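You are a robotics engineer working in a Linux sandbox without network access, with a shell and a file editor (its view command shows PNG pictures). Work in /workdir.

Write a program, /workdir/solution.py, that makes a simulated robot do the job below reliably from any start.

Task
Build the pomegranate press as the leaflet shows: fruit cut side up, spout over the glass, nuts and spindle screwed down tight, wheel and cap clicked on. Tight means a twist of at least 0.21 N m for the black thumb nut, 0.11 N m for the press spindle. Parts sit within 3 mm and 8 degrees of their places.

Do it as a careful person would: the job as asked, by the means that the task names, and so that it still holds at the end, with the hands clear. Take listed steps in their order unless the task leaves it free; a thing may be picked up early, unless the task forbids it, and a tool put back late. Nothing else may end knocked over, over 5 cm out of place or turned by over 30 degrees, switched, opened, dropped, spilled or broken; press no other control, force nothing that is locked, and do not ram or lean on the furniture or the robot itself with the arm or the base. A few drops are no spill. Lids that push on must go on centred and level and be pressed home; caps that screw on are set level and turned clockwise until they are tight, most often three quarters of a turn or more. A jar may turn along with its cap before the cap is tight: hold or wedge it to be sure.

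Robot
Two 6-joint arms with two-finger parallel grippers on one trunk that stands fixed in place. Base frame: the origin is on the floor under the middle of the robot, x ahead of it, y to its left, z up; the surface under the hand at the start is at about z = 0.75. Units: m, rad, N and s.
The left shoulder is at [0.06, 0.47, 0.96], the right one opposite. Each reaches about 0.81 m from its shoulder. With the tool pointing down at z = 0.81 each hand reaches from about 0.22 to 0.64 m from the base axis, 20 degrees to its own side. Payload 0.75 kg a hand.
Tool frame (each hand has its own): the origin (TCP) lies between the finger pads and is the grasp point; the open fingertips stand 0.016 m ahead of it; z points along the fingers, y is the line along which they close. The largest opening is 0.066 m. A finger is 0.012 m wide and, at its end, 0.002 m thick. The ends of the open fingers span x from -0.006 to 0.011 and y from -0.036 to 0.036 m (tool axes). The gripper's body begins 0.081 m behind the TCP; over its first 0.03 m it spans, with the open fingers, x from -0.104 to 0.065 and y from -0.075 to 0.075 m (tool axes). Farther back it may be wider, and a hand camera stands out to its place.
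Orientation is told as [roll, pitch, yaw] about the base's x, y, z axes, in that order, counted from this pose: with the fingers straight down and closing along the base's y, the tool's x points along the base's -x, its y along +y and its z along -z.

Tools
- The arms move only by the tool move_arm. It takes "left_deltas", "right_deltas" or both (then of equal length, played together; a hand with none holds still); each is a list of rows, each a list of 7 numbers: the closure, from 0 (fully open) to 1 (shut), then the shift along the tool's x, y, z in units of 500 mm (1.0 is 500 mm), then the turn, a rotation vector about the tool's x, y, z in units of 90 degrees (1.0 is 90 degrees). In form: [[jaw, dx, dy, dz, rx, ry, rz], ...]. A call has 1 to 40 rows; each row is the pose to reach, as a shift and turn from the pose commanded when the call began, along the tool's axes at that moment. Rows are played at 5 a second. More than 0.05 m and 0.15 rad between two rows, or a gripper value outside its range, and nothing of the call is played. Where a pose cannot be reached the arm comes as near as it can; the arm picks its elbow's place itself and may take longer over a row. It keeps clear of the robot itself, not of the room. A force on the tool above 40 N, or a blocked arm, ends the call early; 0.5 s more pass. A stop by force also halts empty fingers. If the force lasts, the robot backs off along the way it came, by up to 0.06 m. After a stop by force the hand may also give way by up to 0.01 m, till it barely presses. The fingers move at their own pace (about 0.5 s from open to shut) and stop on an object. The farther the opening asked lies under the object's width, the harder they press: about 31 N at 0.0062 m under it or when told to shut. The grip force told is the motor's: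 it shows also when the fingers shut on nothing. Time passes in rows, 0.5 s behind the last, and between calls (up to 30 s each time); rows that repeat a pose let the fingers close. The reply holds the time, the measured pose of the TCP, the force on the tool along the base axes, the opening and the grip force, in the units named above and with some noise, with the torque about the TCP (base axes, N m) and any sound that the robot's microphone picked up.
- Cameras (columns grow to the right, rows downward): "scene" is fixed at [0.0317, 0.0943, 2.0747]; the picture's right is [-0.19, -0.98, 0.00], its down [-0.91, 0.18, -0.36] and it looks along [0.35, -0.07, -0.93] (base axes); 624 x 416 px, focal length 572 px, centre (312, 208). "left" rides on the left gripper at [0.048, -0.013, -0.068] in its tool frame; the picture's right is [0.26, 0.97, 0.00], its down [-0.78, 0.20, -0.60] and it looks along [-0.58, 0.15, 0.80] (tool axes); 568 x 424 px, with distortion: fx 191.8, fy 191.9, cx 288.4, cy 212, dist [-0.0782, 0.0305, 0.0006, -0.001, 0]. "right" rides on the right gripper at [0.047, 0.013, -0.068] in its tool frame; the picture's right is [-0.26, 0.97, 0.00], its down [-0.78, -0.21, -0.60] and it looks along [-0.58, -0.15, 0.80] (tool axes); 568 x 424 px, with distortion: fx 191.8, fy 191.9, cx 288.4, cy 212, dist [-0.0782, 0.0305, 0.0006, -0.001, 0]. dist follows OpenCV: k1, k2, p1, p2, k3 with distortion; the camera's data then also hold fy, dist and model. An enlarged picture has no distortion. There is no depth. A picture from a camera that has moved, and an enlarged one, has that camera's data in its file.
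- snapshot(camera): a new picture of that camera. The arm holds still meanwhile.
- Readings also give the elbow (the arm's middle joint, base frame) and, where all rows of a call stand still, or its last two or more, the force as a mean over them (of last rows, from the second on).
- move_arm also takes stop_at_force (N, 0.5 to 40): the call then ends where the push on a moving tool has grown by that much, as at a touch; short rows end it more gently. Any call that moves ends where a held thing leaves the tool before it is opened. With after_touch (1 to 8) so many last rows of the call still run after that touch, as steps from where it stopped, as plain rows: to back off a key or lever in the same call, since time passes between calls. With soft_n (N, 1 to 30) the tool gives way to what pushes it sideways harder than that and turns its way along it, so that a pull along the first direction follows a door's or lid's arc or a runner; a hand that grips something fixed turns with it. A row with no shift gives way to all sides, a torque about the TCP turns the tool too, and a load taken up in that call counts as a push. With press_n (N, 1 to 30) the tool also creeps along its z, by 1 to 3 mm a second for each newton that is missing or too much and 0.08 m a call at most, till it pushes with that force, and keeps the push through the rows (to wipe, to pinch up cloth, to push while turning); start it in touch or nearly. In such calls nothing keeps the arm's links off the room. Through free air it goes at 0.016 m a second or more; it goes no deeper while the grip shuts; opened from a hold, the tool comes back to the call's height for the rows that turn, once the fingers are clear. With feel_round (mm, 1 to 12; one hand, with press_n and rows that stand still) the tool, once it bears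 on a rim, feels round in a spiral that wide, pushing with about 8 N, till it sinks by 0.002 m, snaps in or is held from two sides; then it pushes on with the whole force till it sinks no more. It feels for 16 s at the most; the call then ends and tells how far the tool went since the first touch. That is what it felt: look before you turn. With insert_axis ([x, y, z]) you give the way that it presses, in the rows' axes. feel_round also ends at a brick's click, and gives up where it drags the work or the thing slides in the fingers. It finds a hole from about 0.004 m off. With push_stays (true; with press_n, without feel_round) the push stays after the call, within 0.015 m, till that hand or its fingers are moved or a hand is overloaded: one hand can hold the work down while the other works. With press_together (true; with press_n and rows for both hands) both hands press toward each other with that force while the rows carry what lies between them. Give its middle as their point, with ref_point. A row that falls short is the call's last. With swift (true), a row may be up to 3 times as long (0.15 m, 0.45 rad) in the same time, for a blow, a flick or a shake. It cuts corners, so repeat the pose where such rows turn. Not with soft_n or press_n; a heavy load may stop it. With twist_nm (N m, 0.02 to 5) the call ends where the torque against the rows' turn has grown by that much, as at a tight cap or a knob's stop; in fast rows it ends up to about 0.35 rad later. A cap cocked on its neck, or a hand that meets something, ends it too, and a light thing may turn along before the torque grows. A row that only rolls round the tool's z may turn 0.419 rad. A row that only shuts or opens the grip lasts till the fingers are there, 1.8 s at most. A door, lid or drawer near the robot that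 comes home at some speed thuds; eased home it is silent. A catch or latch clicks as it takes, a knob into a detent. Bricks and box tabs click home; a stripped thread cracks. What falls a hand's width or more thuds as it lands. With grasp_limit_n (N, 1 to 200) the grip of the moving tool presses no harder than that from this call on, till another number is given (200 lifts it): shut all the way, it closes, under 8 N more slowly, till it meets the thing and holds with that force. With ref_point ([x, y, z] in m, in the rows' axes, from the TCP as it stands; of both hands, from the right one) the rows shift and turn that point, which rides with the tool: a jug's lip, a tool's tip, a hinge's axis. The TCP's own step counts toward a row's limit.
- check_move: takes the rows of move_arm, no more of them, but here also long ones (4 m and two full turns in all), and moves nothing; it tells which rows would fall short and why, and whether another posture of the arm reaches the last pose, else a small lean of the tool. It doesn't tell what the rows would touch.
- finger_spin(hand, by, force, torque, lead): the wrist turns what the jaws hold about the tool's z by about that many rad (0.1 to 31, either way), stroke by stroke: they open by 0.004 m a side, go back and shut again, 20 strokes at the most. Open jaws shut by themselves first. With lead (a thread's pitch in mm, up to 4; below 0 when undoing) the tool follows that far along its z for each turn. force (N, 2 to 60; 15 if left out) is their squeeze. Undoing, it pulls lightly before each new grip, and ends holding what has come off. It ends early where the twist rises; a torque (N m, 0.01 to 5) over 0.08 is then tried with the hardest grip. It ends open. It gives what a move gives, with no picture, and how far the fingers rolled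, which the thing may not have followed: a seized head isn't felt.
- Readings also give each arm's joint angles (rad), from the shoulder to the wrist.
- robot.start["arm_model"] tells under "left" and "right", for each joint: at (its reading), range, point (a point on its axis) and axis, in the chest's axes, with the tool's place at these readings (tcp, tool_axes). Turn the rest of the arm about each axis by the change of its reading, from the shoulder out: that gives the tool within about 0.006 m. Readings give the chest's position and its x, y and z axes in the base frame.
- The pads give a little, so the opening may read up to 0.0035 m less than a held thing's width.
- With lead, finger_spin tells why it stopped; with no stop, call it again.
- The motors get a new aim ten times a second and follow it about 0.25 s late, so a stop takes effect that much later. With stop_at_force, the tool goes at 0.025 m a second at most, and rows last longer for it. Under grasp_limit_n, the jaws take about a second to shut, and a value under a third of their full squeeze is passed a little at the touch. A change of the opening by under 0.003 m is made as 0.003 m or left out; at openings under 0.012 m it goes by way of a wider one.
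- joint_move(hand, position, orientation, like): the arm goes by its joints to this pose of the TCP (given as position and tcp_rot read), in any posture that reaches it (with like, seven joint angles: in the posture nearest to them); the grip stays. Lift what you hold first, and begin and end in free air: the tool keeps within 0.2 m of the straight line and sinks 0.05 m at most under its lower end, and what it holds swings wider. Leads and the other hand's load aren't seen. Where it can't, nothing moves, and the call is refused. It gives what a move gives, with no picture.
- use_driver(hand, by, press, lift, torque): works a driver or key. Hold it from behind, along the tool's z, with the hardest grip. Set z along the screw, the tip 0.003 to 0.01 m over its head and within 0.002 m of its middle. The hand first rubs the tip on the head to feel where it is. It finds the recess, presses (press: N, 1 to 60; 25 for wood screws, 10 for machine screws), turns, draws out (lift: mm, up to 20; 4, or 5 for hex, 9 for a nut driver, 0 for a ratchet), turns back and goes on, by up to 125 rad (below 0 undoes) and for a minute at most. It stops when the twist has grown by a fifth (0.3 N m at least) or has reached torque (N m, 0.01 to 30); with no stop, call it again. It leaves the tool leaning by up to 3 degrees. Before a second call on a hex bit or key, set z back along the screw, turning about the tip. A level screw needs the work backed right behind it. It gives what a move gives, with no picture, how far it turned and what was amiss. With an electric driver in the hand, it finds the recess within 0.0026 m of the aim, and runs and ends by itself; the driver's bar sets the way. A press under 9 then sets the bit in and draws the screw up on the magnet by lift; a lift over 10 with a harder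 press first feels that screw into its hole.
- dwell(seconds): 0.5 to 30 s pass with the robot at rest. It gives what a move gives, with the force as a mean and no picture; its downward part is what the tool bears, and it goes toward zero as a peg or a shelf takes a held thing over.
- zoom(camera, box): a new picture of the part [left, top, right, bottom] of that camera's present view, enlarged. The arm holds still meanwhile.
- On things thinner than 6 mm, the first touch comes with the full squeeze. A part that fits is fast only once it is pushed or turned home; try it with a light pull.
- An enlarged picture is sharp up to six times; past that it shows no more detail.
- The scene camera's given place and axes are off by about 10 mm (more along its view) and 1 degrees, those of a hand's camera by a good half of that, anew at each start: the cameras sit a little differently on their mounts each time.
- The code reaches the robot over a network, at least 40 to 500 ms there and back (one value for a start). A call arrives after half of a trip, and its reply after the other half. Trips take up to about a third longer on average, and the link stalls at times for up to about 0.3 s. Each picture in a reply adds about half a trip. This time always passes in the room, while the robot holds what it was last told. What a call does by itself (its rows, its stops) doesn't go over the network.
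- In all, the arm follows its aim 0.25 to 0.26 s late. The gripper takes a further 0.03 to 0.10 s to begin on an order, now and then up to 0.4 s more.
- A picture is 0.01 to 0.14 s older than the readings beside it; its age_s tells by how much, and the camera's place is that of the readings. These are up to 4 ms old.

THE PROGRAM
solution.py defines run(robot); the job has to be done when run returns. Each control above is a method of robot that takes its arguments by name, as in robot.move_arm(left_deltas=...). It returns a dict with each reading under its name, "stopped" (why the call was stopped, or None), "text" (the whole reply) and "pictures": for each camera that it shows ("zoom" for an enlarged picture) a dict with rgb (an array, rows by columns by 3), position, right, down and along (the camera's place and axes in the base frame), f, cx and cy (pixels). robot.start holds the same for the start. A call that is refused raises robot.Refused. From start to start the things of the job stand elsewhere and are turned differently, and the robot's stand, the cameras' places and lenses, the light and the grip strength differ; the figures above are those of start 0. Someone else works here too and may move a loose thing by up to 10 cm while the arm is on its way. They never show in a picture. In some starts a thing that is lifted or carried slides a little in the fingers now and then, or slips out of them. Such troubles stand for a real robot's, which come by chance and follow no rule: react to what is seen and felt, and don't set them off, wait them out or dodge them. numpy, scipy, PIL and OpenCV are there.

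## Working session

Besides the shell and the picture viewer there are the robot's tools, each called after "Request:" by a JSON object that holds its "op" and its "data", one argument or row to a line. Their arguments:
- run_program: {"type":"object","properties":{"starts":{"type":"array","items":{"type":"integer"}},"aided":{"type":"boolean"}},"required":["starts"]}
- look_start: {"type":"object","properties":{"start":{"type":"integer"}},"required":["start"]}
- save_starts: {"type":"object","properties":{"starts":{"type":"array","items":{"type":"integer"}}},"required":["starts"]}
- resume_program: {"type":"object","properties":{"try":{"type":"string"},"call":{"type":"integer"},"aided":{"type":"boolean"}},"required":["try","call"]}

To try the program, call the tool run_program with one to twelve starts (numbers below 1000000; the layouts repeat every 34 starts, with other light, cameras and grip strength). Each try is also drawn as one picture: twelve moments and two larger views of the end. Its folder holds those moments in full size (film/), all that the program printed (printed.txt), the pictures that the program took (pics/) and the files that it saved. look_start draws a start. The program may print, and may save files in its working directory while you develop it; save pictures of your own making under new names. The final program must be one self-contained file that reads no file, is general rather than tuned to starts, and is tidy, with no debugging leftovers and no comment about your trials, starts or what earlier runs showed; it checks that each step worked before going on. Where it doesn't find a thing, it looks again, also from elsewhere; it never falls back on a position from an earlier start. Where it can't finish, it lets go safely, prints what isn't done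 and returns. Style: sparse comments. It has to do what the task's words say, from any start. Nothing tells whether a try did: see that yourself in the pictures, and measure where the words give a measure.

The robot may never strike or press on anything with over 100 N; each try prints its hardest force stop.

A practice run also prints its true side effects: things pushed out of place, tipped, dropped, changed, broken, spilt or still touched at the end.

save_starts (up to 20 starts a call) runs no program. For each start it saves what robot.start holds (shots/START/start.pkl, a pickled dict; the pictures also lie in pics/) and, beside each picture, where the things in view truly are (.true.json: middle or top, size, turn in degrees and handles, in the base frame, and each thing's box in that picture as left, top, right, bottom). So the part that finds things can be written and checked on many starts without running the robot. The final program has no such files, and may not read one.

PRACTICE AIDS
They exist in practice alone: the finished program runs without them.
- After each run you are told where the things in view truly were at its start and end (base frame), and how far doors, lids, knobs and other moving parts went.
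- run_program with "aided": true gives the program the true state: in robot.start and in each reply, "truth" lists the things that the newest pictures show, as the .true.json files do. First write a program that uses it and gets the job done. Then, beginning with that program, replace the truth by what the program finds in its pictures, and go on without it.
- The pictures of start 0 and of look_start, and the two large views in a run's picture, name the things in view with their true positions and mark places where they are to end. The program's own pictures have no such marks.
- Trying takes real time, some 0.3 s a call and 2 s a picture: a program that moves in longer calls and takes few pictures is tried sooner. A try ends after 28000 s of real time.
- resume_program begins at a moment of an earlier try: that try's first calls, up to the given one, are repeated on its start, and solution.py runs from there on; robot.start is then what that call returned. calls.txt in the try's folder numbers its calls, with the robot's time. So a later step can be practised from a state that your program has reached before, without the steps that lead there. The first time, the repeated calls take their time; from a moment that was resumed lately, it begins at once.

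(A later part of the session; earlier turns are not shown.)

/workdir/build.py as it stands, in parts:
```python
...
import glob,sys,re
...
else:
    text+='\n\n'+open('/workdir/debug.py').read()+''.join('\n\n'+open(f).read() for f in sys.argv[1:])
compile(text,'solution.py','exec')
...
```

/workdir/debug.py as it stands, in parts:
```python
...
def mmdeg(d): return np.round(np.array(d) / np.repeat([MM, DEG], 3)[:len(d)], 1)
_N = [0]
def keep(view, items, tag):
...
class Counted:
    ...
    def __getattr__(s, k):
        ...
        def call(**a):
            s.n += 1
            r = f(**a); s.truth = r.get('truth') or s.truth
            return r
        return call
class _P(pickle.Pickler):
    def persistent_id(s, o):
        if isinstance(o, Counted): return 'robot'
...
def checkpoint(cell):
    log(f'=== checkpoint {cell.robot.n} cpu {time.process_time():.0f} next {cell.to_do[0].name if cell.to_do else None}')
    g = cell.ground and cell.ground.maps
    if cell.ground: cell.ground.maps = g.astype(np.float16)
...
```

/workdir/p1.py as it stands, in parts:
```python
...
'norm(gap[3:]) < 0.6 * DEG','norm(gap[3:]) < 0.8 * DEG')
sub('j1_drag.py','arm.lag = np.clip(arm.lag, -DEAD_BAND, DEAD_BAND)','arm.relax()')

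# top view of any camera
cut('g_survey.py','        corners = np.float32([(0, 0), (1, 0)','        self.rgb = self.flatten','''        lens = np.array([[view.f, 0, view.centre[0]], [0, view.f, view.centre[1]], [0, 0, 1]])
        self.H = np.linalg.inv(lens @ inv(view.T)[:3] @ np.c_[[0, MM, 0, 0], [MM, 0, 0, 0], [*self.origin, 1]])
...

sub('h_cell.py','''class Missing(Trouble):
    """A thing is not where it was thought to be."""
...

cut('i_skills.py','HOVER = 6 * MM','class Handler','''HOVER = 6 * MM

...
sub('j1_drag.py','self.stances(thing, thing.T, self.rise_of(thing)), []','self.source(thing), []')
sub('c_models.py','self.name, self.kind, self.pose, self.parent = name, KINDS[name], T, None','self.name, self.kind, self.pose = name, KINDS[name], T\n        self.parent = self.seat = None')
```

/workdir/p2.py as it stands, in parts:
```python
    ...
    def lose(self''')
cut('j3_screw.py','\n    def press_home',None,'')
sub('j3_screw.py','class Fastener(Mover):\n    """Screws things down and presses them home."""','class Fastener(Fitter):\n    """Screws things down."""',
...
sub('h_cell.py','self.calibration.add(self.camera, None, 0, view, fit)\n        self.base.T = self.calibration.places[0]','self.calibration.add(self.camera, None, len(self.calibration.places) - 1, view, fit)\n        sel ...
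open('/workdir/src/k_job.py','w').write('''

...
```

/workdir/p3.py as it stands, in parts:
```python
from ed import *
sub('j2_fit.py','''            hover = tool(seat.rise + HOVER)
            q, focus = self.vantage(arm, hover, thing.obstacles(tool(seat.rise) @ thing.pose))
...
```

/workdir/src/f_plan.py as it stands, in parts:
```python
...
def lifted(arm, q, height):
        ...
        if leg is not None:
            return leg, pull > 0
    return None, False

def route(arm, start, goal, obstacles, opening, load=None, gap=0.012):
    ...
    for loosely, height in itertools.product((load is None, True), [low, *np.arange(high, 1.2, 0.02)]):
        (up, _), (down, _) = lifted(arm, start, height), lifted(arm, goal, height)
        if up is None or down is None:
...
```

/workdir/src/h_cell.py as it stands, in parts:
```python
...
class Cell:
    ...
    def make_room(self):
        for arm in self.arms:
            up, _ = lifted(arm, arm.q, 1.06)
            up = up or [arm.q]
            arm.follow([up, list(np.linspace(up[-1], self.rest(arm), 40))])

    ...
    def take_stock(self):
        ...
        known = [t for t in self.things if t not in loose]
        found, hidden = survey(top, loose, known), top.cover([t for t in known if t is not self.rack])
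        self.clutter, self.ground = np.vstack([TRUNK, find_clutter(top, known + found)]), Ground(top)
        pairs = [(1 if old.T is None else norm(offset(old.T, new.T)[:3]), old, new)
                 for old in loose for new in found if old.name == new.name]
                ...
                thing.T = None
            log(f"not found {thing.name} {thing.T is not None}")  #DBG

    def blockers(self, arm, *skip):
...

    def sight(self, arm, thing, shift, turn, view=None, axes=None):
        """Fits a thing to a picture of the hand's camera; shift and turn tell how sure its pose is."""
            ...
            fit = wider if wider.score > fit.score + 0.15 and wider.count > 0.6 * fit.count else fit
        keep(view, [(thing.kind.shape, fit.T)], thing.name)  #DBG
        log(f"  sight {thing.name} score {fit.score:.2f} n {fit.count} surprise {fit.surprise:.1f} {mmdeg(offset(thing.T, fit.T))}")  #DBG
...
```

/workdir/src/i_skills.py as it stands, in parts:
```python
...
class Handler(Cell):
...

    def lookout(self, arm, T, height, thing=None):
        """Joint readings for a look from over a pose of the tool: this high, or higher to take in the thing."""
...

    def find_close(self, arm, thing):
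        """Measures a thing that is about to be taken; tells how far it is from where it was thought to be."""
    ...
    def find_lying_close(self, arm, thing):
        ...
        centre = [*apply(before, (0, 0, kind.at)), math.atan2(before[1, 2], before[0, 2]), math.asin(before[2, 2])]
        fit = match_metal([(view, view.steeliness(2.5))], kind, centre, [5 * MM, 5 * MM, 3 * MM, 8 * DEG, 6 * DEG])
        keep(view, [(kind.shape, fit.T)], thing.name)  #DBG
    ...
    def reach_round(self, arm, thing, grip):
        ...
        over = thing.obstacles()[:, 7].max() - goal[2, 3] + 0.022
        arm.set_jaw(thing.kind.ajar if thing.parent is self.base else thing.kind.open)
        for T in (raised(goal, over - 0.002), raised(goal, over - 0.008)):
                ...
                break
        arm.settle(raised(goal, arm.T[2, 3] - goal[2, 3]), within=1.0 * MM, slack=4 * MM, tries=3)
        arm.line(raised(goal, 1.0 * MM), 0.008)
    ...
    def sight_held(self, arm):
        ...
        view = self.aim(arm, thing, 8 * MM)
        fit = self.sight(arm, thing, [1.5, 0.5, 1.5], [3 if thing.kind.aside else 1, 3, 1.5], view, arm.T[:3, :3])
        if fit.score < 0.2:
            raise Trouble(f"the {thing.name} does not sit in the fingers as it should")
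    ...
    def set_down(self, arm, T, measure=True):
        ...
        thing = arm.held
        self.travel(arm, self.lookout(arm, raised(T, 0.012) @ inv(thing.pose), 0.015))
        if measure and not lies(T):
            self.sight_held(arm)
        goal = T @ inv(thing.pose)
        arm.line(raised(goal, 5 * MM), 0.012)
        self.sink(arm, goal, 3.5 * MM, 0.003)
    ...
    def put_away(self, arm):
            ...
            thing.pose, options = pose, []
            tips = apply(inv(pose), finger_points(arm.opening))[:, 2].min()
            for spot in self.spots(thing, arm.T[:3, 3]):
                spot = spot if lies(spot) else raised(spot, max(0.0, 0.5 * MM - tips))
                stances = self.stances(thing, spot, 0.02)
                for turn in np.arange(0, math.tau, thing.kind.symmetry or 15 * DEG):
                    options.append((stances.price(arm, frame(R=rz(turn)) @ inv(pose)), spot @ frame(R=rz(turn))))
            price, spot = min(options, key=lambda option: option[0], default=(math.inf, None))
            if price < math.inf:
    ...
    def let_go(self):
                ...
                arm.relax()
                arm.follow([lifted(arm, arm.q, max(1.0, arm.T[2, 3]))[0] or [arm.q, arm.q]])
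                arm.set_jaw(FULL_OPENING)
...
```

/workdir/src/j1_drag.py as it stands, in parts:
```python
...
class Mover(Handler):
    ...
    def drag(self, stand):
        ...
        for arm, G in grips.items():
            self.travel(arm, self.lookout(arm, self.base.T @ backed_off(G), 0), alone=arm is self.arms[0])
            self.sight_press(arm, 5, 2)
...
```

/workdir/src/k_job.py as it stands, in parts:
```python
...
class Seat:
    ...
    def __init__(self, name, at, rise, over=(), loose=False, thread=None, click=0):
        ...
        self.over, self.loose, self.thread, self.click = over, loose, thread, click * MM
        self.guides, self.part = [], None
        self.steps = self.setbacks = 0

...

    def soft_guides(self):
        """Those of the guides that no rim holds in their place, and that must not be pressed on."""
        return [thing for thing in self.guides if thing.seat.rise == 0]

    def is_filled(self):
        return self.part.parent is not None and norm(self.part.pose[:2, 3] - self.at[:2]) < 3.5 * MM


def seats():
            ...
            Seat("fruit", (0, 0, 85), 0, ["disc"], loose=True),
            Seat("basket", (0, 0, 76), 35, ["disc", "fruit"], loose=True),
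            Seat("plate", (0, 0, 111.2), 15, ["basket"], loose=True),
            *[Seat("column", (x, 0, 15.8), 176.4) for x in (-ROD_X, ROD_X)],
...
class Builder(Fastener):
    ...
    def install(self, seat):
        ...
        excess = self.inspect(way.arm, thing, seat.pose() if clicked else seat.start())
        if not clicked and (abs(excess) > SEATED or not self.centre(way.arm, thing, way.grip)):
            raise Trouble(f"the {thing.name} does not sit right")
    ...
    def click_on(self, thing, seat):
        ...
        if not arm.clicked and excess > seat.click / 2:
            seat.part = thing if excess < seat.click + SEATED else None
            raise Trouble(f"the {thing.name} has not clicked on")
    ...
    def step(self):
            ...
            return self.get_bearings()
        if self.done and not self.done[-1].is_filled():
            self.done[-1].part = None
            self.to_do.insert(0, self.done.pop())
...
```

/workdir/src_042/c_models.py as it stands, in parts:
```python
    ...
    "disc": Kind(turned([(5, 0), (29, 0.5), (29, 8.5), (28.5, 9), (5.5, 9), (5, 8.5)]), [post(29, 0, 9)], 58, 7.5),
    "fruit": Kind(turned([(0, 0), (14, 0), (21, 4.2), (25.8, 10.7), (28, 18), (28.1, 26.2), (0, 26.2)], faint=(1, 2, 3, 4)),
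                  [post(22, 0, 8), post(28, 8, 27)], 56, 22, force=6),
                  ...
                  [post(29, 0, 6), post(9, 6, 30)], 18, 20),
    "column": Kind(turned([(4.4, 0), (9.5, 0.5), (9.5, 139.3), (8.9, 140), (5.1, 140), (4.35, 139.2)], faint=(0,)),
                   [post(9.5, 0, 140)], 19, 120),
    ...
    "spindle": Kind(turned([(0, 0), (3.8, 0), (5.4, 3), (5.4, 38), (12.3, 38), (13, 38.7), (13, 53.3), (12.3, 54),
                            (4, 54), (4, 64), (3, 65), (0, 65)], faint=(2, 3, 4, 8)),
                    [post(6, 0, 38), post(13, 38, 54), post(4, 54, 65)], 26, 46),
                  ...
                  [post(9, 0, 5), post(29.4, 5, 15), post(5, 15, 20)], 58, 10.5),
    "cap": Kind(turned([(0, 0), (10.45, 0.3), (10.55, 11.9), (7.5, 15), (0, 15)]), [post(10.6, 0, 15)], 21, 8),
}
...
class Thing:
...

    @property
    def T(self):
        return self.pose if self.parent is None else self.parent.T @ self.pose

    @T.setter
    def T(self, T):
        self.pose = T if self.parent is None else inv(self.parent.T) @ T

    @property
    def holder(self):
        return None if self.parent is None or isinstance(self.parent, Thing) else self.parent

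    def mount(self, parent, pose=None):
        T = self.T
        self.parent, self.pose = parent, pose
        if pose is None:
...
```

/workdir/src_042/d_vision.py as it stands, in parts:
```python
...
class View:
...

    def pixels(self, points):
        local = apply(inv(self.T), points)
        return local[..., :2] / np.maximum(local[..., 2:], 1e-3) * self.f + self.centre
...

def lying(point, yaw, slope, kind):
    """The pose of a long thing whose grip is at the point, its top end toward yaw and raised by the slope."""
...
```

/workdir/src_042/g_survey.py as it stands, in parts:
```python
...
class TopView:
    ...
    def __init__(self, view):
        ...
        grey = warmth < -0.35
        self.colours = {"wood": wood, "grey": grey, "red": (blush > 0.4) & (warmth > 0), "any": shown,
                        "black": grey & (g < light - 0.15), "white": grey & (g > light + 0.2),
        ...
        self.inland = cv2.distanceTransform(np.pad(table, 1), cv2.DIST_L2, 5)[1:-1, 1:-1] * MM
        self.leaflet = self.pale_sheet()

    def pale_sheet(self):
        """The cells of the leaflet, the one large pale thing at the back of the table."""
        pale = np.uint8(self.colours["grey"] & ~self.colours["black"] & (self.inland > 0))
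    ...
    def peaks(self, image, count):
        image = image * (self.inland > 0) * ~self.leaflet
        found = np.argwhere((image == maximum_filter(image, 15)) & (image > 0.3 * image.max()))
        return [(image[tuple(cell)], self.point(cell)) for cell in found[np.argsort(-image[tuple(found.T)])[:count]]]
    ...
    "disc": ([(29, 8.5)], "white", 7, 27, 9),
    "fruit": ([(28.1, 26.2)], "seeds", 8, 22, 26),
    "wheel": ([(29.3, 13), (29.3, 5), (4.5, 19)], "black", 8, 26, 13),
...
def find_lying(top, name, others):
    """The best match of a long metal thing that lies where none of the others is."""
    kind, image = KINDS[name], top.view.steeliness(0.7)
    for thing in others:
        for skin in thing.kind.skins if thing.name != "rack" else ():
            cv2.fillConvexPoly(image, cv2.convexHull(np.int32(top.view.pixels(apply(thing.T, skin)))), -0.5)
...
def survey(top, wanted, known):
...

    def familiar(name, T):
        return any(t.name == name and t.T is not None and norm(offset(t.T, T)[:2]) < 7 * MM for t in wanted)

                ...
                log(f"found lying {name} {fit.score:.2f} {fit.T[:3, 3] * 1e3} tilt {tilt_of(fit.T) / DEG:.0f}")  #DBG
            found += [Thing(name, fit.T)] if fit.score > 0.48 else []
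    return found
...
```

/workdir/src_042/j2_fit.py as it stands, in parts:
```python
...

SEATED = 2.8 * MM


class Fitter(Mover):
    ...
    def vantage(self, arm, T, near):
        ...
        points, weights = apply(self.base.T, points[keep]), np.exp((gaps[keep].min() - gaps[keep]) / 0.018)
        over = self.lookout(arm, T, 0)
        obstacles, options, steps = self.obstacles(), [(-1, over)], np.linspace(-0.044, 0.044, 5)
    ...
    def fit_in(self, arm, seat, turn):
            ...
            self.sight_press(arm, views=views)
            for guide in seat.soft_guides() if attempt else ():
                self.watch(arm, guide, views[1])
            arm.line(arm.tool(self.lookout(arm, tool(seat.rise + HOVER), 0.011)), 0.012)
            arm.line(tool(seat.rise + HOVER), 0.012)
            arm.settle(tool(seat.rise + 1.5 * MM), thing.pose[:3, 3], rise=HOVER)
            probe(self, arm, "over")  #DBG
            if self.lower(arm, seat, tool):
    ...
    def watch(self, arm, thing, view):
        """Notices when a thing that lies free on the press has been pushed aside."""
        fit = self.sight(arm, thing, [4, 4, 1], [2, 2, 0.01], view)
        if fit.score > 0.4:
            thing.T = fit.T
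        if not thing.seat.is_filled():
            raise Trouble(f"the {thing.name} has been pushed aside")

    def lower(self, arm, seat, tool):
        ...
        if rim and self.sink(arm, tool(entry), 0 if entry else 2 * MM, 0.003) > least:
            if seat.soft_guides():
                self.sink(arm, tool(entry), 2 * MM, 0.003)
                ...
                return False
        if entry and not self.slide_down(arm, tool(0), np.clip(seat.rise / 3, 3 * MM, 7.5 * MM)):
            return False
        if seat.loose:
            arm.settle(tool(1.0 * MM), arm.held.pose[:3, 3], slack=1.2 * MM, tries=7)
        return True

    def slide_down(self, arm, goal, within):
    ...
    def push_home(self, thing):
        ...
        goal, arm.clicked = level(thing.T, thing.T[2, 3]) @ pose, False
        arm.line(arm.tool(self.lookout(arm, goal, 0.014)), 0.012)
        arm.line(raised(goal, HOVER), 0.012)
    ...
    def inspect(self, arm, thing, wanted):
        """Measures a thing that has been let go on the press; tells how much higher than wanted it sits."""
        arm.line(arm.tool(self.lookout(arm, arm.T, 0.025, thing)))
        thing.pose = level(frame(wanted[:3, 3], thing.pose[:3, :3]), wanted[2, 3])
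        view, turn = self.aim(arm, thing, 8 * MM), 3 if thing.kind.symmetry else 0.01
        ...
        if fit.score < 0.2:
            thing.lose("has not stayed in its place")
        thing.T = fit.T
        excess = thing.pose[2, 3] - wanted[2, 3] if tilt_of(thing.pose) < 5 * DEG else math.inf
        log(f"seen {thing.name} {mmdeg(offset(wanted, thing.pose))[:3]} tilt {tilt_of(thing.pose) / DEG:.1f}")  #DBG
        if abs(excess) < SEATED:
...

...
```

```bash
cd /workdir && cp -r src src_043 && cat > t.py <<'E'
from ed import *
sub('g_survey.py','"red": (blush > 0.4) & (warmth > 0)','"red": 2 * blush - warmth > 0.4',
'''        image = image * (self.inland > 0) * ~self.leaflet
''','''        image = image * (self.inland > 0) * (cv2.dilate(np.uint8(self.leaflet), np.ones((9, 41))) == 0)
        image[int((0.76 - self.origin[0]) / MM):] = 0
''',
'''    def familiar(name, T):
''','''    for thing in wanted:
        if thing.T is not None and not lies(thing.T):
            fit = top.fit(thing.kind.shape, thing.T, known, turn=2.0 if thing.kind.symmetry else 0.0)
            options += [(0.31, thing.name, level(fit.T))] if fit.score > 0.45 else []

    def familiar(name, T):
''')
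sub('c_models.py','(28, 18), (28.1, 26.2), (0, 26.2)]','(28, 18), (28.25, 27), (0, 27)]',
'(9.5, 0.5), (9.5, 139.3), (8.9, 140), (5.1, 140), (4.35, 139.2)','(9.6, 0.5), (9.6, 139.3), (9, 140), (5.15, 140), (4.4, 139.2)',
'(10.45, 0.3), (10.55, 11.9), (7.5, 15)','(10.4, 0.3), (10.45, 11.9), (7.4, 15)')
sub('g_survey.py','"fruit": ([(28.1, 26.2)]','"fruit": ([(28.2, 27)]')
sub('d_vision.py','''    def pixels(self, points):
''','''    def halved(self):
        cx, cy = (self.centre + 0.5) / 2
        rgb = cv2.resize(self.rgb, None, fx=0.5, fy=0.5, interpolation=cv2.INTER_AREA)
        return View({"rgb": rgb, "f": self.f / 2, "cx": cx, "cy": cy}, self.T)

    def pixels(self, points):
''',
'''def lying(point''','''def locate_widely(view, blockers, shape, prior, doubt, levels=2):
    """Like locate, but also tries what is found in coarser pictures."""
    fits = [locate([(view, blockers)], shape, prior, doubt, 8)]
    if levels:
        rough = locate_widely(view.halved(), blockers, shape, prior, doubt, levels - 1).T
        starts = [rough] + guesses(view, blockers, shape, rough, doubt / 4, 4)
        fits += [refine([(view, blockers)], shape, prior, doubt, T) for T in starts]
    return max(fits, key=lambda fit: fit.merit)


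def lying(point''')
E
python t.py; cat > t.py <<'E'
exec(open('/workdir/vw.py').read())
import time
from mont import mont
sh=KINDS['spindle'].shape; ims=[]
for n in (169,172,175):
    v=view_of(glob.glob(f'runs/043_start2/k/{n}*.pkl')[0]); T=v.poses[0]
    t=time.time()
    doubt=lever(apply(T,(0,0,0.046)),T[:3,3])@spread([6,6,6],[10,10,10])
    g=locate_widely(v,(),sh,T,doubt)
    print(n,round(g.score,2),mmdeg(offset(T,g.T)),round(time.time()-t,1))
    img=v.rgb.copy(); p,_=outline(v,sh,g.T,(),4)
    for u in np.round(v.pixels(apply(g.T,p))).astype(int): img[u[1]:u[1]+2,u[0]:u[0]+2]=(0,255,0)
    ims.append(img[::-1,::-1,::-1])
cv2.imwrite('v/a.png',cv2.resize(np.hstack(ims),None,fx=.75,fy=.75,interpolation=cv2.INTER_AREA))
E
export OMP_NUM_THREADS=1 OPENBLAS_NUM_THREADS=1; python t.py
```

```text
169 0.48 [ 5.8 -4.2 15.2 -5.3 -7.3  0.6] 0.6
172 0.26 [-16.8   3.2   4.6   0.2  12.6   0.8] 0.6
175 0.36 [ 0.7  3.1 13.7  3.9  0.7  3.5] 0.7
```

View /workdir/v/a.png

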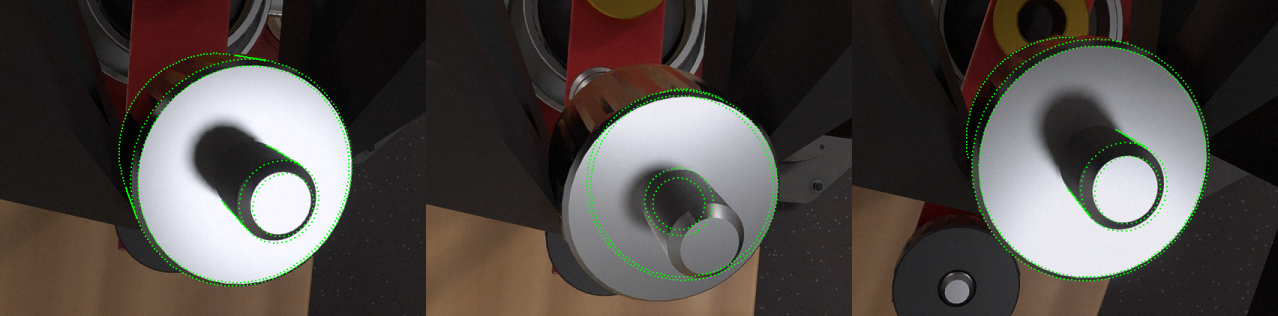

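```bash
cd /workdir && cat > t.py <<'E'
from ed import *
sub('c_models.py','(4, 54), (4, 64), (3, 65), (0, 65)','(3.95, 54), (3.95, 63.8), (2.8, 65), (0, 65)')
cut('h_cell.py','    def sight(self, arm, thing','        keep(view, [(thing.kind.shape, fit.T)], thing.name)','''    def sight(self, arm, thing, shift, turn, view=None, pivot=None):
        """Fits a thing to a picture of the hand's camera; shift and turn tell how sure its pose is, about a pivot."""
        view = view or self.aim(arm, thing, 2.5 * max(shift) * MM)
        pivot = frame(apply(thing.T, (0, 0, thing.kind.at))) if pivot is None else pivot
        doubt = lever(pivot[:3, 3], thing.T[:3, 3]) @ spread(shift, turn, pivot[:3, :3])
        blockers = self.blockers(arm, thing)
        fit = locate([(view, blockers)], thing.kind.shape, thing.T, doubt)
        if fit.score < 0.5:
            wider = locate_widely(view, blockers, thing.kind.shape, thing.T, 4 * doubt)
            log(f"  wider {fit.score:.2f} {wider.score:.2f} n {fit.count} {wider.count} {mmdeg(offset(fit.T, wider.T))}")  #DBG
            fit = wider if wider.score > fit.score + 0.12 and wider.count > 0.6 * fit.count else fit
''')
sub('h_cell.py','''            log(f"not found {thing.name} {thing.T is not None}")  #DBG
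''','''            if thing.T is None:
                self.seek_in_seats(top, thing)
            log(f"not found {thing.name} {thing.T is not None}")  #DBG

    def seek_in_seats(self, top, thing):
        """Looks whether a lost thing has fallen back onto the rack or into its place on the press."""
        places = [(self.rack, frame(np.array(at) * MM)) for at in RACK_SEATS.get(thing.name, ())]
        places += [(self.base, thing.seat.start())] if thing.seat else []
        others = [t for t in self.things if t.T is not None]
        for parent, pose in places:
            if not any(t.name == thing.name and norm(offset(t.T, parent.T @ pose)[:3]) < 0.01 for t in others):
                score = top.fit(thing.kind.shape, parent.T @ pose, others, turn=3.0 if thing.kind.symmetry else 0.0).score
                log(f"  in seat {thing.name} {parent.name} {score:.2f}")  #DBG
                if score > 0.42:
                    return thing.mount(parent, pose)
''',
'''        found, hidden = survey(top, loose, known), top.cover([t for t in known if t is not self.rack])
        self.clutter, self.ground = np.vstack([TRUNK, find_clutter(top, known + found)]), Ground(top)
''','''        found, hidden = survey(top, loose, known), top.cover([t for t in known if t is not self.rack])
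''',
'''  #DBG

    def seek_in_seats''','''  #DBG
        self.clutter = np.vstack([TRUNK, find_clutter(top, [t for t in self.things if t.T is not None])])
        self.ground = Ground(top)

    def seek_in_seats''')

cut('i_skills.py','    def lookout(','    def find_close(','''    def above(self, arm, T, height):
        """Joint readings over a pose of the tool, this high or as near to it as the arm comes."""
        best = q = arm.readings(T)
        if q is None:
            raise Trouble("a pose is out of reach")
        for rise in (height / 2, height):
            leg = lifted(arm, q, T[2, 3] + rise)
            best = best if leg is None else leg[-1]
        return best

    def lookout(self, arm, T, height, thing):
        """Joint readings for a look at a thing: from over a pose of the tool where that shows it well."""
        for rise in height + np.arange(5) * 0.015 if not lies(thing.T) else ():
            q = self.above(arm, T, rise)
            if arm.covers(apply(inv(arm.tool(q)) @ thing.T, thing.kind.skin)).mean() > 0.95:
                return q
        return self.overlook(arm, thing, self.above(arm, T, height))

    def overlook(self, arm, thing, near):
        """Joint readings, not far from given ones, from which the hand's camera looks down on a thing."""
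        marks, options = apply(thing.T, thing.kind.skin), []
        rays = [ry(-angle * DEG)[:, 2] for angle in (12, 40)]
        for azimuth, tilt, ray, far in itertools.product(np.arange(12) * math.tau / 12, TILTS[:13], rays, (0.14, 0.18, 0.24)):
            T = hand_pose(marks.mean(0), azimuth, tilt, arm.mount[:3, 3] * (1, 0, 1) + far * ray)
            q = arm.readings(T)
            if q is not None and arm.covers(apply(inv(T), marks)).all():
                options.append((6 * T[2, :3] @ ray + 0.2 * norm(q - near) + 5 * far + 0.2 * strain(q), q))
        obstacles, others = self.obstacles(), self.blockers(arm, thing)[1:]
        for _, q in sorted(options, key=lambda option: option[0]):
            eye = arm.camera(q)[0][:3, 3]
            hidden = np.any([shape.hides(apply(inv(T), marks + 3 * MM * UP), apply(inv(T), eye)) for shape, T in others], 0)
            if clearance(arm, q, obstacles, arm.opening) > 0.02 and (thing.parent or hidden.mean() < 0.2):
                return q
        return near

    def come_to(self, arm, q):
        """Goes straight to joint readings where the tool hardly turns on the way, and else by a free way."""
        if norm(offset(arm.T, arm.tool(q))[3:]) < 0.2 and norm(offset(arm.T, arm.tool(q))[:2]) < 0.03:
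            arm.line(arm.tool(q))
        else:
            self.travel(arm, q, gap=0.006)

''')
cut('i_skills.py','        arm.set_jaw(thing.kind.ajar if thing.parent is self.base','        arm.settle(raised(goal, arm.T[2, 3]','''        self.come_to(arm, self.above(arm, goal, over - 0.002))
        arm.set_jaw(thing.kind.ajar if thing.parent is self.base else thing.kind.open)
        if norm(arm.stray(goal, (0, 0, 0))[:2]) > 8 * MM:
            arm.line(raised(goal, over - 0.008))
''')
sub('i_skills.py','''        fit = self.sight(arm, thing, [1.5, 0.5, 1.5], [3 if thing.kind.aside else 1, 3, 1.5], view, arm.T[:3, :3])
''','''        turn = [3, 3, 2.5] if thing.kind.aside else [1, 3, 1.5]
        fit = self.sight(arm, thing, [1.5, 0.5, 1.5], turn, view, arm.T @ frame((0, 0, 0.01)))
''',
'self.lookout(arm, raised(T, 0.012) @ inv(thing.pose), 0.015)','self.above(arm, raised(T, 0.012) @ inv(thing.pose), 0.015)',
'''            tips = apply(inv(pose), finger_points(arm.opening))[:, 2].min()
            for spot in self.spots(thing, arm.T[:3, 3]):
                spot = spot if lies(spot) else raised(spot, max(0.0, 0.5 * MM - tips))
                stances = self.stances(thing, spot, 0.02)
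                for turn in np.arange(0, math.tau, thing.kind.symmetry or 15 * DEG):
                    options.append((stances.price(arm, frame(R=rz(turn)) @ inv(pose)), spot @ frame(R=rz(turn))))
''','''            tips, obstacles = apply(inv(pose), finger_points(thing.kind.open)), self.obstacles()
            for spot, turn in itertools.product(self.spots(thing, arm.T[:3, 3]), np.arange(0, math.tau, thing.kind.symmetry or 15 * DEG)):
                spot = spot @ frame(R=rz(turn))
                gap = max(0.0, TABLE + 0.5 * MM - apply(spot, tips)[:, 2].min())
                if gap < 0.012:
                    price = Stances(thing, raised(spot, gap), 0.02, obstacles).price(arm, inv(pose))
                    options.append((price + gap / MM, raised(spot, gap)))
''',
'[5 * MM, 5 * MM, 3 * MM, 8 * DEG, 6 * DEG]','[5 * MM, 5 * MM, 1.5 * MM, 8 * DEG, 6 * DEG]')
sub('f_plan.py','''            return leg, pull > 0
    return None, False''','''            return leg
    return None''','(up, _), (down, _) = lifted','up, down = lifted')
sub('h_cell.py','''            up, _ = lifted(arm, arm.q, 1.06)
            up = up or [arm.q]
''','''            up = lifted(arm, arm.q, 1.06) or [arm.q]
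''')
sub('i_skills.py','max(1.0, arm.T[2, 3]))[0] or','max(1.0, arm.T[2, 3])) or')
sub('j1_drag.py','self.lookout(arm, self.base.T @ backed_off(G), 0)','self.above(arm, self.base.T @ backed_off(G), 0)')
sub('j2_fit.py','self.lookout(arm, T, 0)','self.above(arm, T, 0)','self.lookout(arm, tool(seat.rise + HOVER), 0.011)','self.above(arm, tool(seat.rise + HOVER), 0.011)',
'self.lookout(arm, goal, 0.014)','self.above(arm, goal, 0.014)',
'''            for guide in seat.soft_guides() if attempt else ():
                self.watch(arm, guide, views[1])
''','''            for other in seat.tender if attempt else ():
                self.watch(arm, other, views[1])
                if not other.seat.is_filled():
                    raise Trouble(f"the {other.name} has been pushed aside")
''',
'''            arm.settle(tool(seat.rise + 1.5 * MM), thing.pose[:3, 3], rise=HOVER)
''','''            self.sight_held(arm)
            arm.settle(tool(seat.rise + 1.5 * MM), thing.pose[:3, 3], rise=HOVER)
''',
'''        fit = self.sight(arm, thing, [4, 4, 1], [2, 2, 0.01], view)
        if fit.score > 0.4:
            thing.T = fit.T
        if not thing.seat.is_filled():
            raise Trouble(f"the {thing.name} has been pushed aside")
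''','''        fit = self.sight(arm, thing, [3, 3, 0.4], [0.5, 0.5, 0.01], view)
        if fit.score > 0.35 and fit.count > 40:
            thing.pose = level(inv(self.base.T) @ fit.T, thing.pose[2, 3])
        log(f"watched {thing.name} at {thing.pose[:3, 3] * 1e3} {truly(self, thing)}")  #DBG
''',
'            if seat.soft_guides():','            if seat.tender:',
'''        if entry and not self.slide_down(arm, tool(0), np.clip(seat.rise / 3, 3 * MM, 7.5 * MM)):
            return False
        if seat.loose:
            arm.settle(tool(1.0 * MM), arm.held.pose[:3, 3], slack=1.2 * MM, tries=7)
        return True
''','''        for height in np.arange(0.011, entry - 4 * MM, 8 * MM)[::-1] if seat.tender else ():
            self.sink(arm, tool(height + 1.5 * MM), 0, 0.003)
            arm.settle(tool(height), arm.held.pose[:3, 3], tries=3)
        if entry and not self.slide_down(arm, tool(FLOAT * seat.loose), np.clip(seat.rise / 4, 3 * MM, 7.5 * MM) - FLOAT * seat.loose / 2):
            return False
        if seat.loose:
            self.float_to(arm, tool(0), arm.held.pose[:3, 3])
        return True

    def float_to(self, arm, goal, point):
        """Shifts the held thing just clear of what it is to rest on, so as not to drag that along."""
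        if arm.T[2, 3] < goal[2, 3] + FLOAT / 2:
            arm.settle(raised(arm.T, goal[2, 3] + FLOAT - arm.T[2, 3]), point, within=2 * MM, slack=FLOAT / 2, tries=3)
        arm.settle(raised(goal, FLOAT), point, slack=FLOAT / 2, tries=7)
''',
'SEATED = 2.8 * MM\n','FLOAT = 2.2 * MM\n',
'        arm.line(arm.tool(self.lookout(arm, arm.T, 0.025, thing)))\n','        self.come_to(arm, self.lookout(arm, arm.T, 0.025, thing))\n',
'            thing.lose("has not stayed in its place")\n','            raise Trouble(f"the {thing.name} is not seen in its place")\n',
'if abs(excess) < SEATED:','if abs(excess) < thing.seat.slack:',
'''{truly(self, thing)}")  #DBG
        return excess
''','''{truly(self, thing)}")  #DBG
        for other in thing.seat.ringed:
            self.watch(arm, other, view)
        return excess
''')
cut('j2_fit.py','    def centre(',None,'''    def centre(self, arm, thing, grip):
        """Shifts and turns a thing that has play in its seat till it is in the middle; tells whether it sits well.

        A ring first herds what lies within it back to the middle.
        """
        seat = thing.seat
        for _ in range(3):
            gap = seat.pose()[:2, 3] - thing.pose[:2, 3]
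            strays = [other.pose[:2, 3] for other in seat.ringed if norm(other.pose[:2, 3]) > 1.7 * MM]
            if (norm(gap) < 1.3 * MM or not seat.loose) and abs(thing.askew()) < 3 * DEG and not strays:
                break
            goal = self.base.T @ nudged(thing.pose, np.r_[gap, 0, 0, 0, -thing.askew()])
            detours = [self.base.T @ frame((*(-2 * MM * unit(stray)), seat.at[2]), thing.pose[:3, :3]) for stray in strays]
            self.reach_round(arm, thing, grip)
            self.close_on(arm, thing, grip)
            for T in detours + [goal]:
                self.float_to(arm, T @ inv(thing.pose), thing.pose[:3, 3] if seat.loose else (0, 0, 0.01))
            self.put(arm, self.base)
            if abs(self.inspect(arm, thing, seat.start())) > seat.slack:
                return False
        straight = abs(thing.askew()) < min(4 + seat.setbacks, 7) * DEG
        return straight and norm(thing.pose[:2, 3] - seat.at[:2]) < (2.6 if seat.loose else 3.5) * MM
''')
sub('j3_screw.py','abs(excess) > SEATED','abs(excess) > seat.slack')
sub('k_job.py','abs(excess) > SEATED','abs(excess) > seat.slack','seat.click + SEATED','seat.click + seat.slack',
'''        self.guides, self.part = [], None
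''','''        self.guides, self.part, self.slack = [], None, max(2.8, rise / 30) * MM
''',
'''    def soft_guides(self):
        """Those of the guides that no rim holds in their place, and that must not be pressed on."""
        return [thing for thing in self.guides if thing.seat.rise == 0]

    def is_filled(self):
        return self.part.parent is not None and norm(self.part.pose[:2, 3] - self.at[:2]) < 3.5 * MM
''','''    @property
    def ringed(self):
        """Those of the guides that lie free till this part is round them."""
        return [thing for thing in self.guides if thing.seat.rise == 0]

    @property
    def tender(self):
        """The things that a part which feels for its way would push about."""
        return self.ringed + [t for thing in self.guides for inner in thing.seat.ringed for t in (inner, thing)]

    def is_filled(self):
        if self.part.parent is None or any(norm(thing.pose[:2, 3] - self.at[:2]) > 2.7 * MM for thing in self.ringed):
            return False
        return norm(self.part.pose[:2, 3] - self.at[:2]) < 3.5 * MM
''','(0, 0, 111.2), 15','(0, 0, 112), 14.2','(0, 0, 76), 35','(0, 0, 76), 36')
E
python t.py; python - <<'E'
s=open('/workdir/debug.py').read()
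s=s.replace("""r = f(**a); s.truth = r.get('truth') or s.truth
""","""r = f(**a); s.truth = r.get('truth') or s.truth
            if r.get('truth'):
                T = r['truth']; T = T['things'] if isinstance(T, dict) else T
                _TRUE.update({x['name']: x for x in T})
""").replace("_N = [0]","_N = [0]; _TRUE = {}; _LAST = ['']")
s=s.replace("""    g = cell.ground and""","""    trace(cell)
    g = cell.ground and""")
s+='''def trace(c):
    b = [x for n, x in _TRUE.items() if 'press base' in n]
    if not b: return
    B = frame(b[0]['centre'], rz(b[0]['yaw'] * DEG)) @ frame((0, 0.0285, -0.096)); out = []
    for n, x in _TRUE.items():
        for key in ('glass', 'strainer', 'juice pan', 'disc', 'pomegranate half', 'basket', 'press plate', 'crossbar'):
            if key in n and 'yaw' in x:
                p = apply(inv(B), np.array(x['centre']) + (rz(x['yaw'] * DEG) @ (0, 0.017, 0) if 'pan' in key else 0))[:2] * 1e3 - (0, RING_Y * (key in ('glass', 'strainer')))
                if norm(p) < 15: out.append(f"{key.split()[-1][:2]} {p[0]:.0f},{p[1]:.0f}" + (f" y{(x['yaw'] - b[0]['yaw'] + 180) % 360 - 180:.0f}" if 'pan' in key else '') + (f" t{x['tilt']}" if x['tilt'] > 1 else ''))
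    log('TRACE', ' | '.join(sorted(out)))
'''
open('/workdir/debug.py','w').write(s)
E
grep -n "SEATED\|soft_guides\|lookout" src/*.py | cut -c1-150; python build.py m_run.py; python -m pyflakes solution.py 2>/dev/null | head
```

```text
src/i_skills.py:31:    def lookout(self, arm, T, height, thing):
src/i_skills.py:95:            self.travel(arm, self.lookout(arm, goal, over + 0.015 + 0.03 * max(lean_of(goal), 0), thing))
src/j2_fit.py:118:        self.travel(arm, self.lookout(arm, thing.T @ pose, 0.03, thing))
src/j2_fit.py:134:        self.come_to(arm, self.lookout(arm, arm.T, 0.025, thing))
2717 lines
```

```bash
cd /workdir && cat > t.py <<'E'
from ed import *
sub('i_skills.py','''        self.come_to(arm, self.above(arm, goal, over - 0.002))
        arm.set_jaw(thing.kind.ajar if thing.parent is self.base else thing.kind.open)
        if norm(arm.stray(goal, (0, 0, 0))[:2]) > 8 * MM:
''','''        arm.set_jaw(thing.kind.ajar if thing.parent is self.base else thing.kind.open)
        self.come_to(arm, self.above(arm, goal, over - 0.002))
        if norm(arm.stray(goal, (0, 0, 0))[:2]) > 6 * MM and arm.readings(raised(goal, over - 0.008), arm.q) is not None:
''')
sub('j2_fit.py','''        if entry and not self.slide_down(arm, tool(FLOAT * seat.loose), np.clip(seat.rise / 4, 3 * MM, 7.5 * MM) - FLOAT * seat.loose / 2):
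''','''        end, within = (FLOAT, 2.8 * MM) if seat.loose else (0, np.clip(seat.rise / 3, 3 * MM, 7.5 * MM))
        if entry and not self.slide_down(arm, tool(end), within):
''')
sub('k_job.py','''        if self.done and not self.done[-1].is_filled():
''','''        begun = any(t.seat is self.to_do[0] and t.parent is self.base for t in self.things)
        if self.done and not begun and not self.done[-1].is_filled():
''')
E
python t.py; cat > t.py <<'E'
exec(open('/workdir/vw.py').read())
import time
# stock taking offline
for run,n,k in (('043_start1',703,'157'),('043_start13',583,'110')):
    c=load(run,n); v=view_of(f'runs/{run}/k/{k}_over.pkl'); c.look_over=lambda: TopView(v)
    t=time.time(); c.take_stock(); print(run,round(time.time()-t,1),[t.name for t in c.things if t.T is None])
# first overview of each start, from scratch
for d in sorted(glob.glob('runs/043_start*')):
    f=sorted(glob.glob(d+'/k/*_over.pkl'))[0]; top=TopView(view_of(f)); b=find_base(top)
    r=max(find_standing(top,'crossbar',[Thing('base',b.T)]),key=lambda o:o[0])
    print(d[9:],round(b.score,2),round(r[0],2),end='; ')
# lookouts for the spindle
for run,n in (('043_start19',1002),('043_start2',1014),('043_start16',859)):
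    c=load(run,n); seat=c.to_do[0]; seat.guides=[c.named(x)[0] for x in seat.over]
    thing,way,spot=c.plan(seat); arm=way.arm; goal=thing.T@grip_pose(thing.kind,*way.grip)
    t=time.time(); q=c.lookout(arm,goal,0.05,thing); C=arm.camera(q)[0]
    print(np.round(np.array(way.grip)/DEG),(C[:3,3]-apply(thing.T,(0,0,.04)))*1e3,q-arm.readings(goal),round(time.time()-t,1), route(arm,q,c.above(arm,goal,0.03),c.obstacles(),0.044,gap=0.006) is not None)
E
export OMP_NUM_THREADS=1 OPENBLAS_NUM_THREADS=1; python t.py
```

```text
  base 0.67 [-0.2 -1.   0.7  0.   0.1  0.1]
  rack 0.78 [-0.1  0.1 -0.4 -0.   0.   0.1]
found crossbar 0.56 [ 647.7 -324.4]
043_start1 1.2 []
  base 0.63 [-0.3  0.6  0.5 -0.   0.   0.1]
  rack 0.51 [-0.3  0.1  0.2 -0.   0.   0.2]
found lying column 0.47 [ 739.6 -279.2  753.9] tilt 86
  in seat column rack 0.56
not found column True
043_start13 3.2 []
start1 0.57 0.49; start10 0.57 0.47; start13 0.6 0.46; start14 0.64 0.45; start15 0.72 0.49; start16 0.62 0.44; start17 0.61 0.45; start18 0.54 0.56; start19 0.56 0.45; start2 0.62 0.56; start3 0.64 0.43; start5 0.61 0.61; plan spindle [(10.6, False)]
[195. -42.  57. -36.] [-15.3 -16.6 137.2] [-0.  -0.1 -0.1  0.2  0.1 -3. ] 0.0 True
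plan spindle [(3.6, True)]
[180. -41.  57.   0.] [ 12.   -7.9 139.4] [-0.3 -0.2  0.1  1.3 -0.2  0.9] 0.0 True
plan spindle [(3.8, True)]
[180. -50.  57.   0.] [ -9.   -7.7 139.7] [ 0.3 -0.6  0.7 -0.7 -0.8  0.3] 0.1 True
```

```bash
cd /workdir && cat > t.py <<'E'
from ed import *
sub('g_survey.py','''        self.leaflet = self.pale_sheet()
''','''        self.leaflet = self.pale_sheet()
        self.field = (self.inland > 0) & (cv2.dilate(np.uint8(self.leaflet), np.ones((9, 41))) == 0)
        self.field[int((0.76 - self.origin[0]) / MM):] = False
''','''        image = image * (self.inland > 0) * (cv2.dilate(np.uint8(self.leaflet), np.ones((9, 41))) == 0)
        image[int((0.76 - self.origin[0]) / MM):] = 0
''','''        image = image * self.field
''','''    kind, image = KINDS[name], top.view.steeliness(0.7)
''','''    kind, image = KINDS[name], top.view.steeliness(0.7)
    image[cv2.warpPerspective(np.uint8(top.field), top.H, top.view.size, flags=cv2.WARP_INVERSE_MAP) == 0] = -0.2
''')
E
python t.py; cat > t.py <<'E'
exec(open('/workdir/vw.py').read())
def log(*a):
    if 'lying' in a[0] or 'not f' in a[0]: print(*a,end='; ')
for d in sorted(glob.glob('runs/043_start*')):
    n=min(int(f.split('state')[1][:-4]) for f in glob.glob(d+'/state*'))
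    c=load(d[5:],n); v=view_of(sorted(glob.glob(d+'/k/*_over.pkl'))[0]); top=TopView(v); c.look_over=lambda: top
    print(d[9:],end=' '); c.take_stock(); print('false column', round(find_lying(top,'column',[t for t in c.things if t.T is not None]).score,2),'false spindle', round(find_lying(top,'spindle',[t for t in c.things if t.T is not None]).score,2))
E
export OMP_NUM_THREADS=1 OPENBLAS_NUM_THREADS=1; python t.py | sed 's/  */ /g'; python build.py m_run.py; cat stop.txt
```

```text
start1 found lying spindle 0.68 [ 534.2 -376.7 761.9] tilt 86; false column 0.45 false spindle 0.36
start10 found lying spindle 0.56 [ 530.2 -321.2 761.1] tilt 86; false column 0.45 false spindle 0.34
start13 found lying spindle 0.63 [619.8 48.3 759.7] tilt 84; false column 0.49 false spindle 0.35
start14 found lying spindle 0.61 [ 629.3 -145.7 756.8] tilt 80; false column 0.46 false spindle 0.36
start15 found lying spindle 0.39 [565.2 -12.7 762.1] tilt 87; not found spindle False; false column 0.16 false spindle 0.39
start16 found lying spindle 0.53 [ 492. -331.6 762.6] tilt 88; false column 0.47 false spindle 0.34
start17 found lying spindle 0.35 [ 651.7 -263.1 752.3] tilt 75; not found spindle False; false column 0.45 false spindle 0.35
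start18 found lying spindle 0.45 [ 585.4 -246.8 758.2] tilt 82; not found spindle False; false column 0.2 false spindle 0.45
start19 found lying spindle 0.60 [648.4 25.7 757.6] tilt 81; false column 0.47 false spindle 0.35
start2 found lying spindle 0.57 [630.2 -70.7 758.5] tilt 82; false column 0.49 false spindle 0.35
start3 found lying spindle 0.52 [ 396.2 -114.1 755.7] tilt 79; false column 0.45 false spindle 0.36
start5 found lying spindle 0.63 [655.7 -56.3 758.3] tilt 82; false column 0.46 false spindle 0.35
2721 lines
none
```

```bash
cd /workdir && for s in 15 17 18; do grep -m2 'found lying' runs/043_start$s/log.txt | tr '\n' ';'; echo; done; cat > t.py <<'E'
exec(open('/workdir/vw.py').read())
def log(*a): pass
ims=[]
for s in (13,2,18):
    d=f'runs/043_start{s}'; n=min(int(f.split('state')[1][:-4]) for f in glob.glob(d+'/state*'))
    c=load(d[5:],n); v=view_of(sorted(glob.glob(d+'/k/*_over.pkl'))[0]); top=TopView(v); c.look_over=lambda: top
    c.take_stock(); name='column' if s!=18 else 'spindle'; f=find_lying(top,name,[t for t in c.things if t.T is not None]); print(f.T[:3,3]*1e3,f.T[:3,2])
    img=v.rgb.copy(); p,_=outline(v,KINDS[name].shape,f.T,(),4)
    for u in np.round(v.pixels(apply(f.T,p))).astype(int): img[u[1],u[0]]=(0,255,0)
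    x,y=v.pixels(apply(f.T,(0,0,.05))).astype(int); img=cv2.copyMakeBorder(img,*[150]*4,0)[y:y+300,x:x+300]
    ims.append(img[::-1,::-1,::-1])
cv2.imwrite('v/a.png',np.hstack(ims))
E
export OMP_NUM_THREADS=1 OPENBLAS_NUM_THREADS=1; python t.py
```

```text
found lying spindle 0.42 [712.9  31.7 760.6] tilt 85;found lying spindle 0.42 [712.9  31.7 760.6] tilt 85;
found lying spindle 0.47 [ 718.1 -138.3  762.3] tilt 86;found lying spindle 0.47 [ 719.  -138.9  761. ] tilt 85;
found lying spindle 0.45 [ 585.3 -247.   758. ] tilt 81;found lying spindle 0.45 [ 585.5 -246.8  758. ] tilt 81;
[388.1 565.2 751.2] [ 1.  -0.   0.1]
[450.8 470.2 751.4] [ 1.  -0.1  0.1]
[ 585.4 -246.8  758.2] [ 0.7 -0.7  0.1]
```

View /workdir/v/a.png

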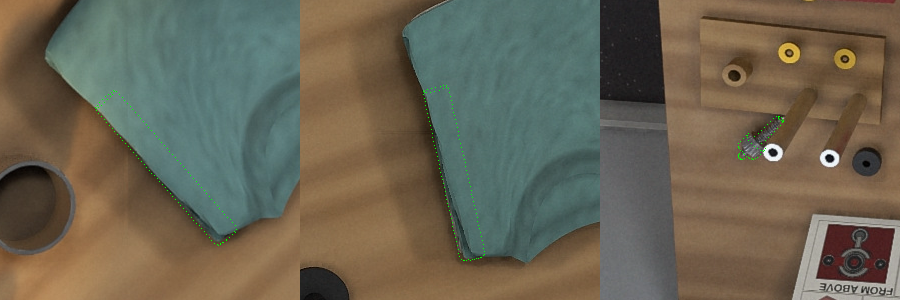

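```bash
cd /workdir && cat > t.py <<'E'
from ed import *
sub('g_survey.py','''    image[cv2.warpPerspective(np.uint8(top.field), top.H, top.view.size, flags=cv2.WARP_INVERSE_MAP) == 0] = -0.2
''','''    broad = cv2.erode(np.uint8(top.colours["grey"] & top.field & ~top.cover(others)), np.ones((33, 33)))
    field = np.uint8(top.field & (cv2.dilate(broad, np.ones((65, 65))) == 0))
    image[cv2.warpPerspective(field, top.H, top.view.size, flags=cv2.WARP_INVERSE_MAP) == 0] = -0.5
''','fit.score > 0.48','fit.score > 0.4')
E
python t.py; cat > t.py <<'E'
exec(open('/workdir/vw.py').read())
def log(*a):
    if 'lying' in a[0]: print(a[0][12:24],end='; ')
for d in sorted(glob.glob('runs/043_start*')):
    n=min(int(f.split('state')[1][:-4]) for f in glob.glob(d+'/state*'))
    c=load(d[5:],n); v=view_of(sorted(glob.glob(d+'/k/*_over.pkl'))[0]); top=TopView(v); c.look_over=lambda: top
    print(d[14:],end=' '); c.take_stock(); print([round(find_lying(top,k,[t for t in c.things if t.T is not None]).score,2) for k in ('column','spindle')],end=' | ')
E
export OMP_NUM_THREADS=1 OPENBLAS_NUM_THREADS=1; python t.py | sed 's/  */ /g'; python build.py m_run.py
```

```text
1 spindle 0.68; [0.09, 0.12] | 10 spindle 0.57; [0.06, 0.11] | 13 spindle 0.63; [0.09, 0.14] | 14 spindle 0.61; [0.05, 0.11] | 15 spindle 0.39; [0.16, 0.39] | 16 spindle 0.55; [0.07, 0.1] | 17 spindle 0.35; [0.17, 0.35] | 18 spindle 0.45; [0.08, 0.13] | 19 spindle 0.60; [0.15, 0.12] | 2 spindle 0.57; [0.13, 0.12] | 3 spindle 0.52; [0.23, 0.31] | 5 spindle 0.63; [0.1, 0.1] | 2723 lines
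```

```bash
cd /workdir && sed -i 's/fit.score > 0.4 else \[\]/fit.score > 0.33 else []/' src/g_survey.py && grep -n 'fit.score > 0' src/g_survey.py | cut -c1-120 && python build.py m_run.py && rm -rf runs/04[0-2]_* && du -sh .
```

```text
251:            options += [(0.31, thing.name, level(fit.T))] if fit.score > 0.45 else []
269:            found += [Thing(name, fit.T)] if fit.score > 0.33 else []
2723 lines
1.3G	.
```

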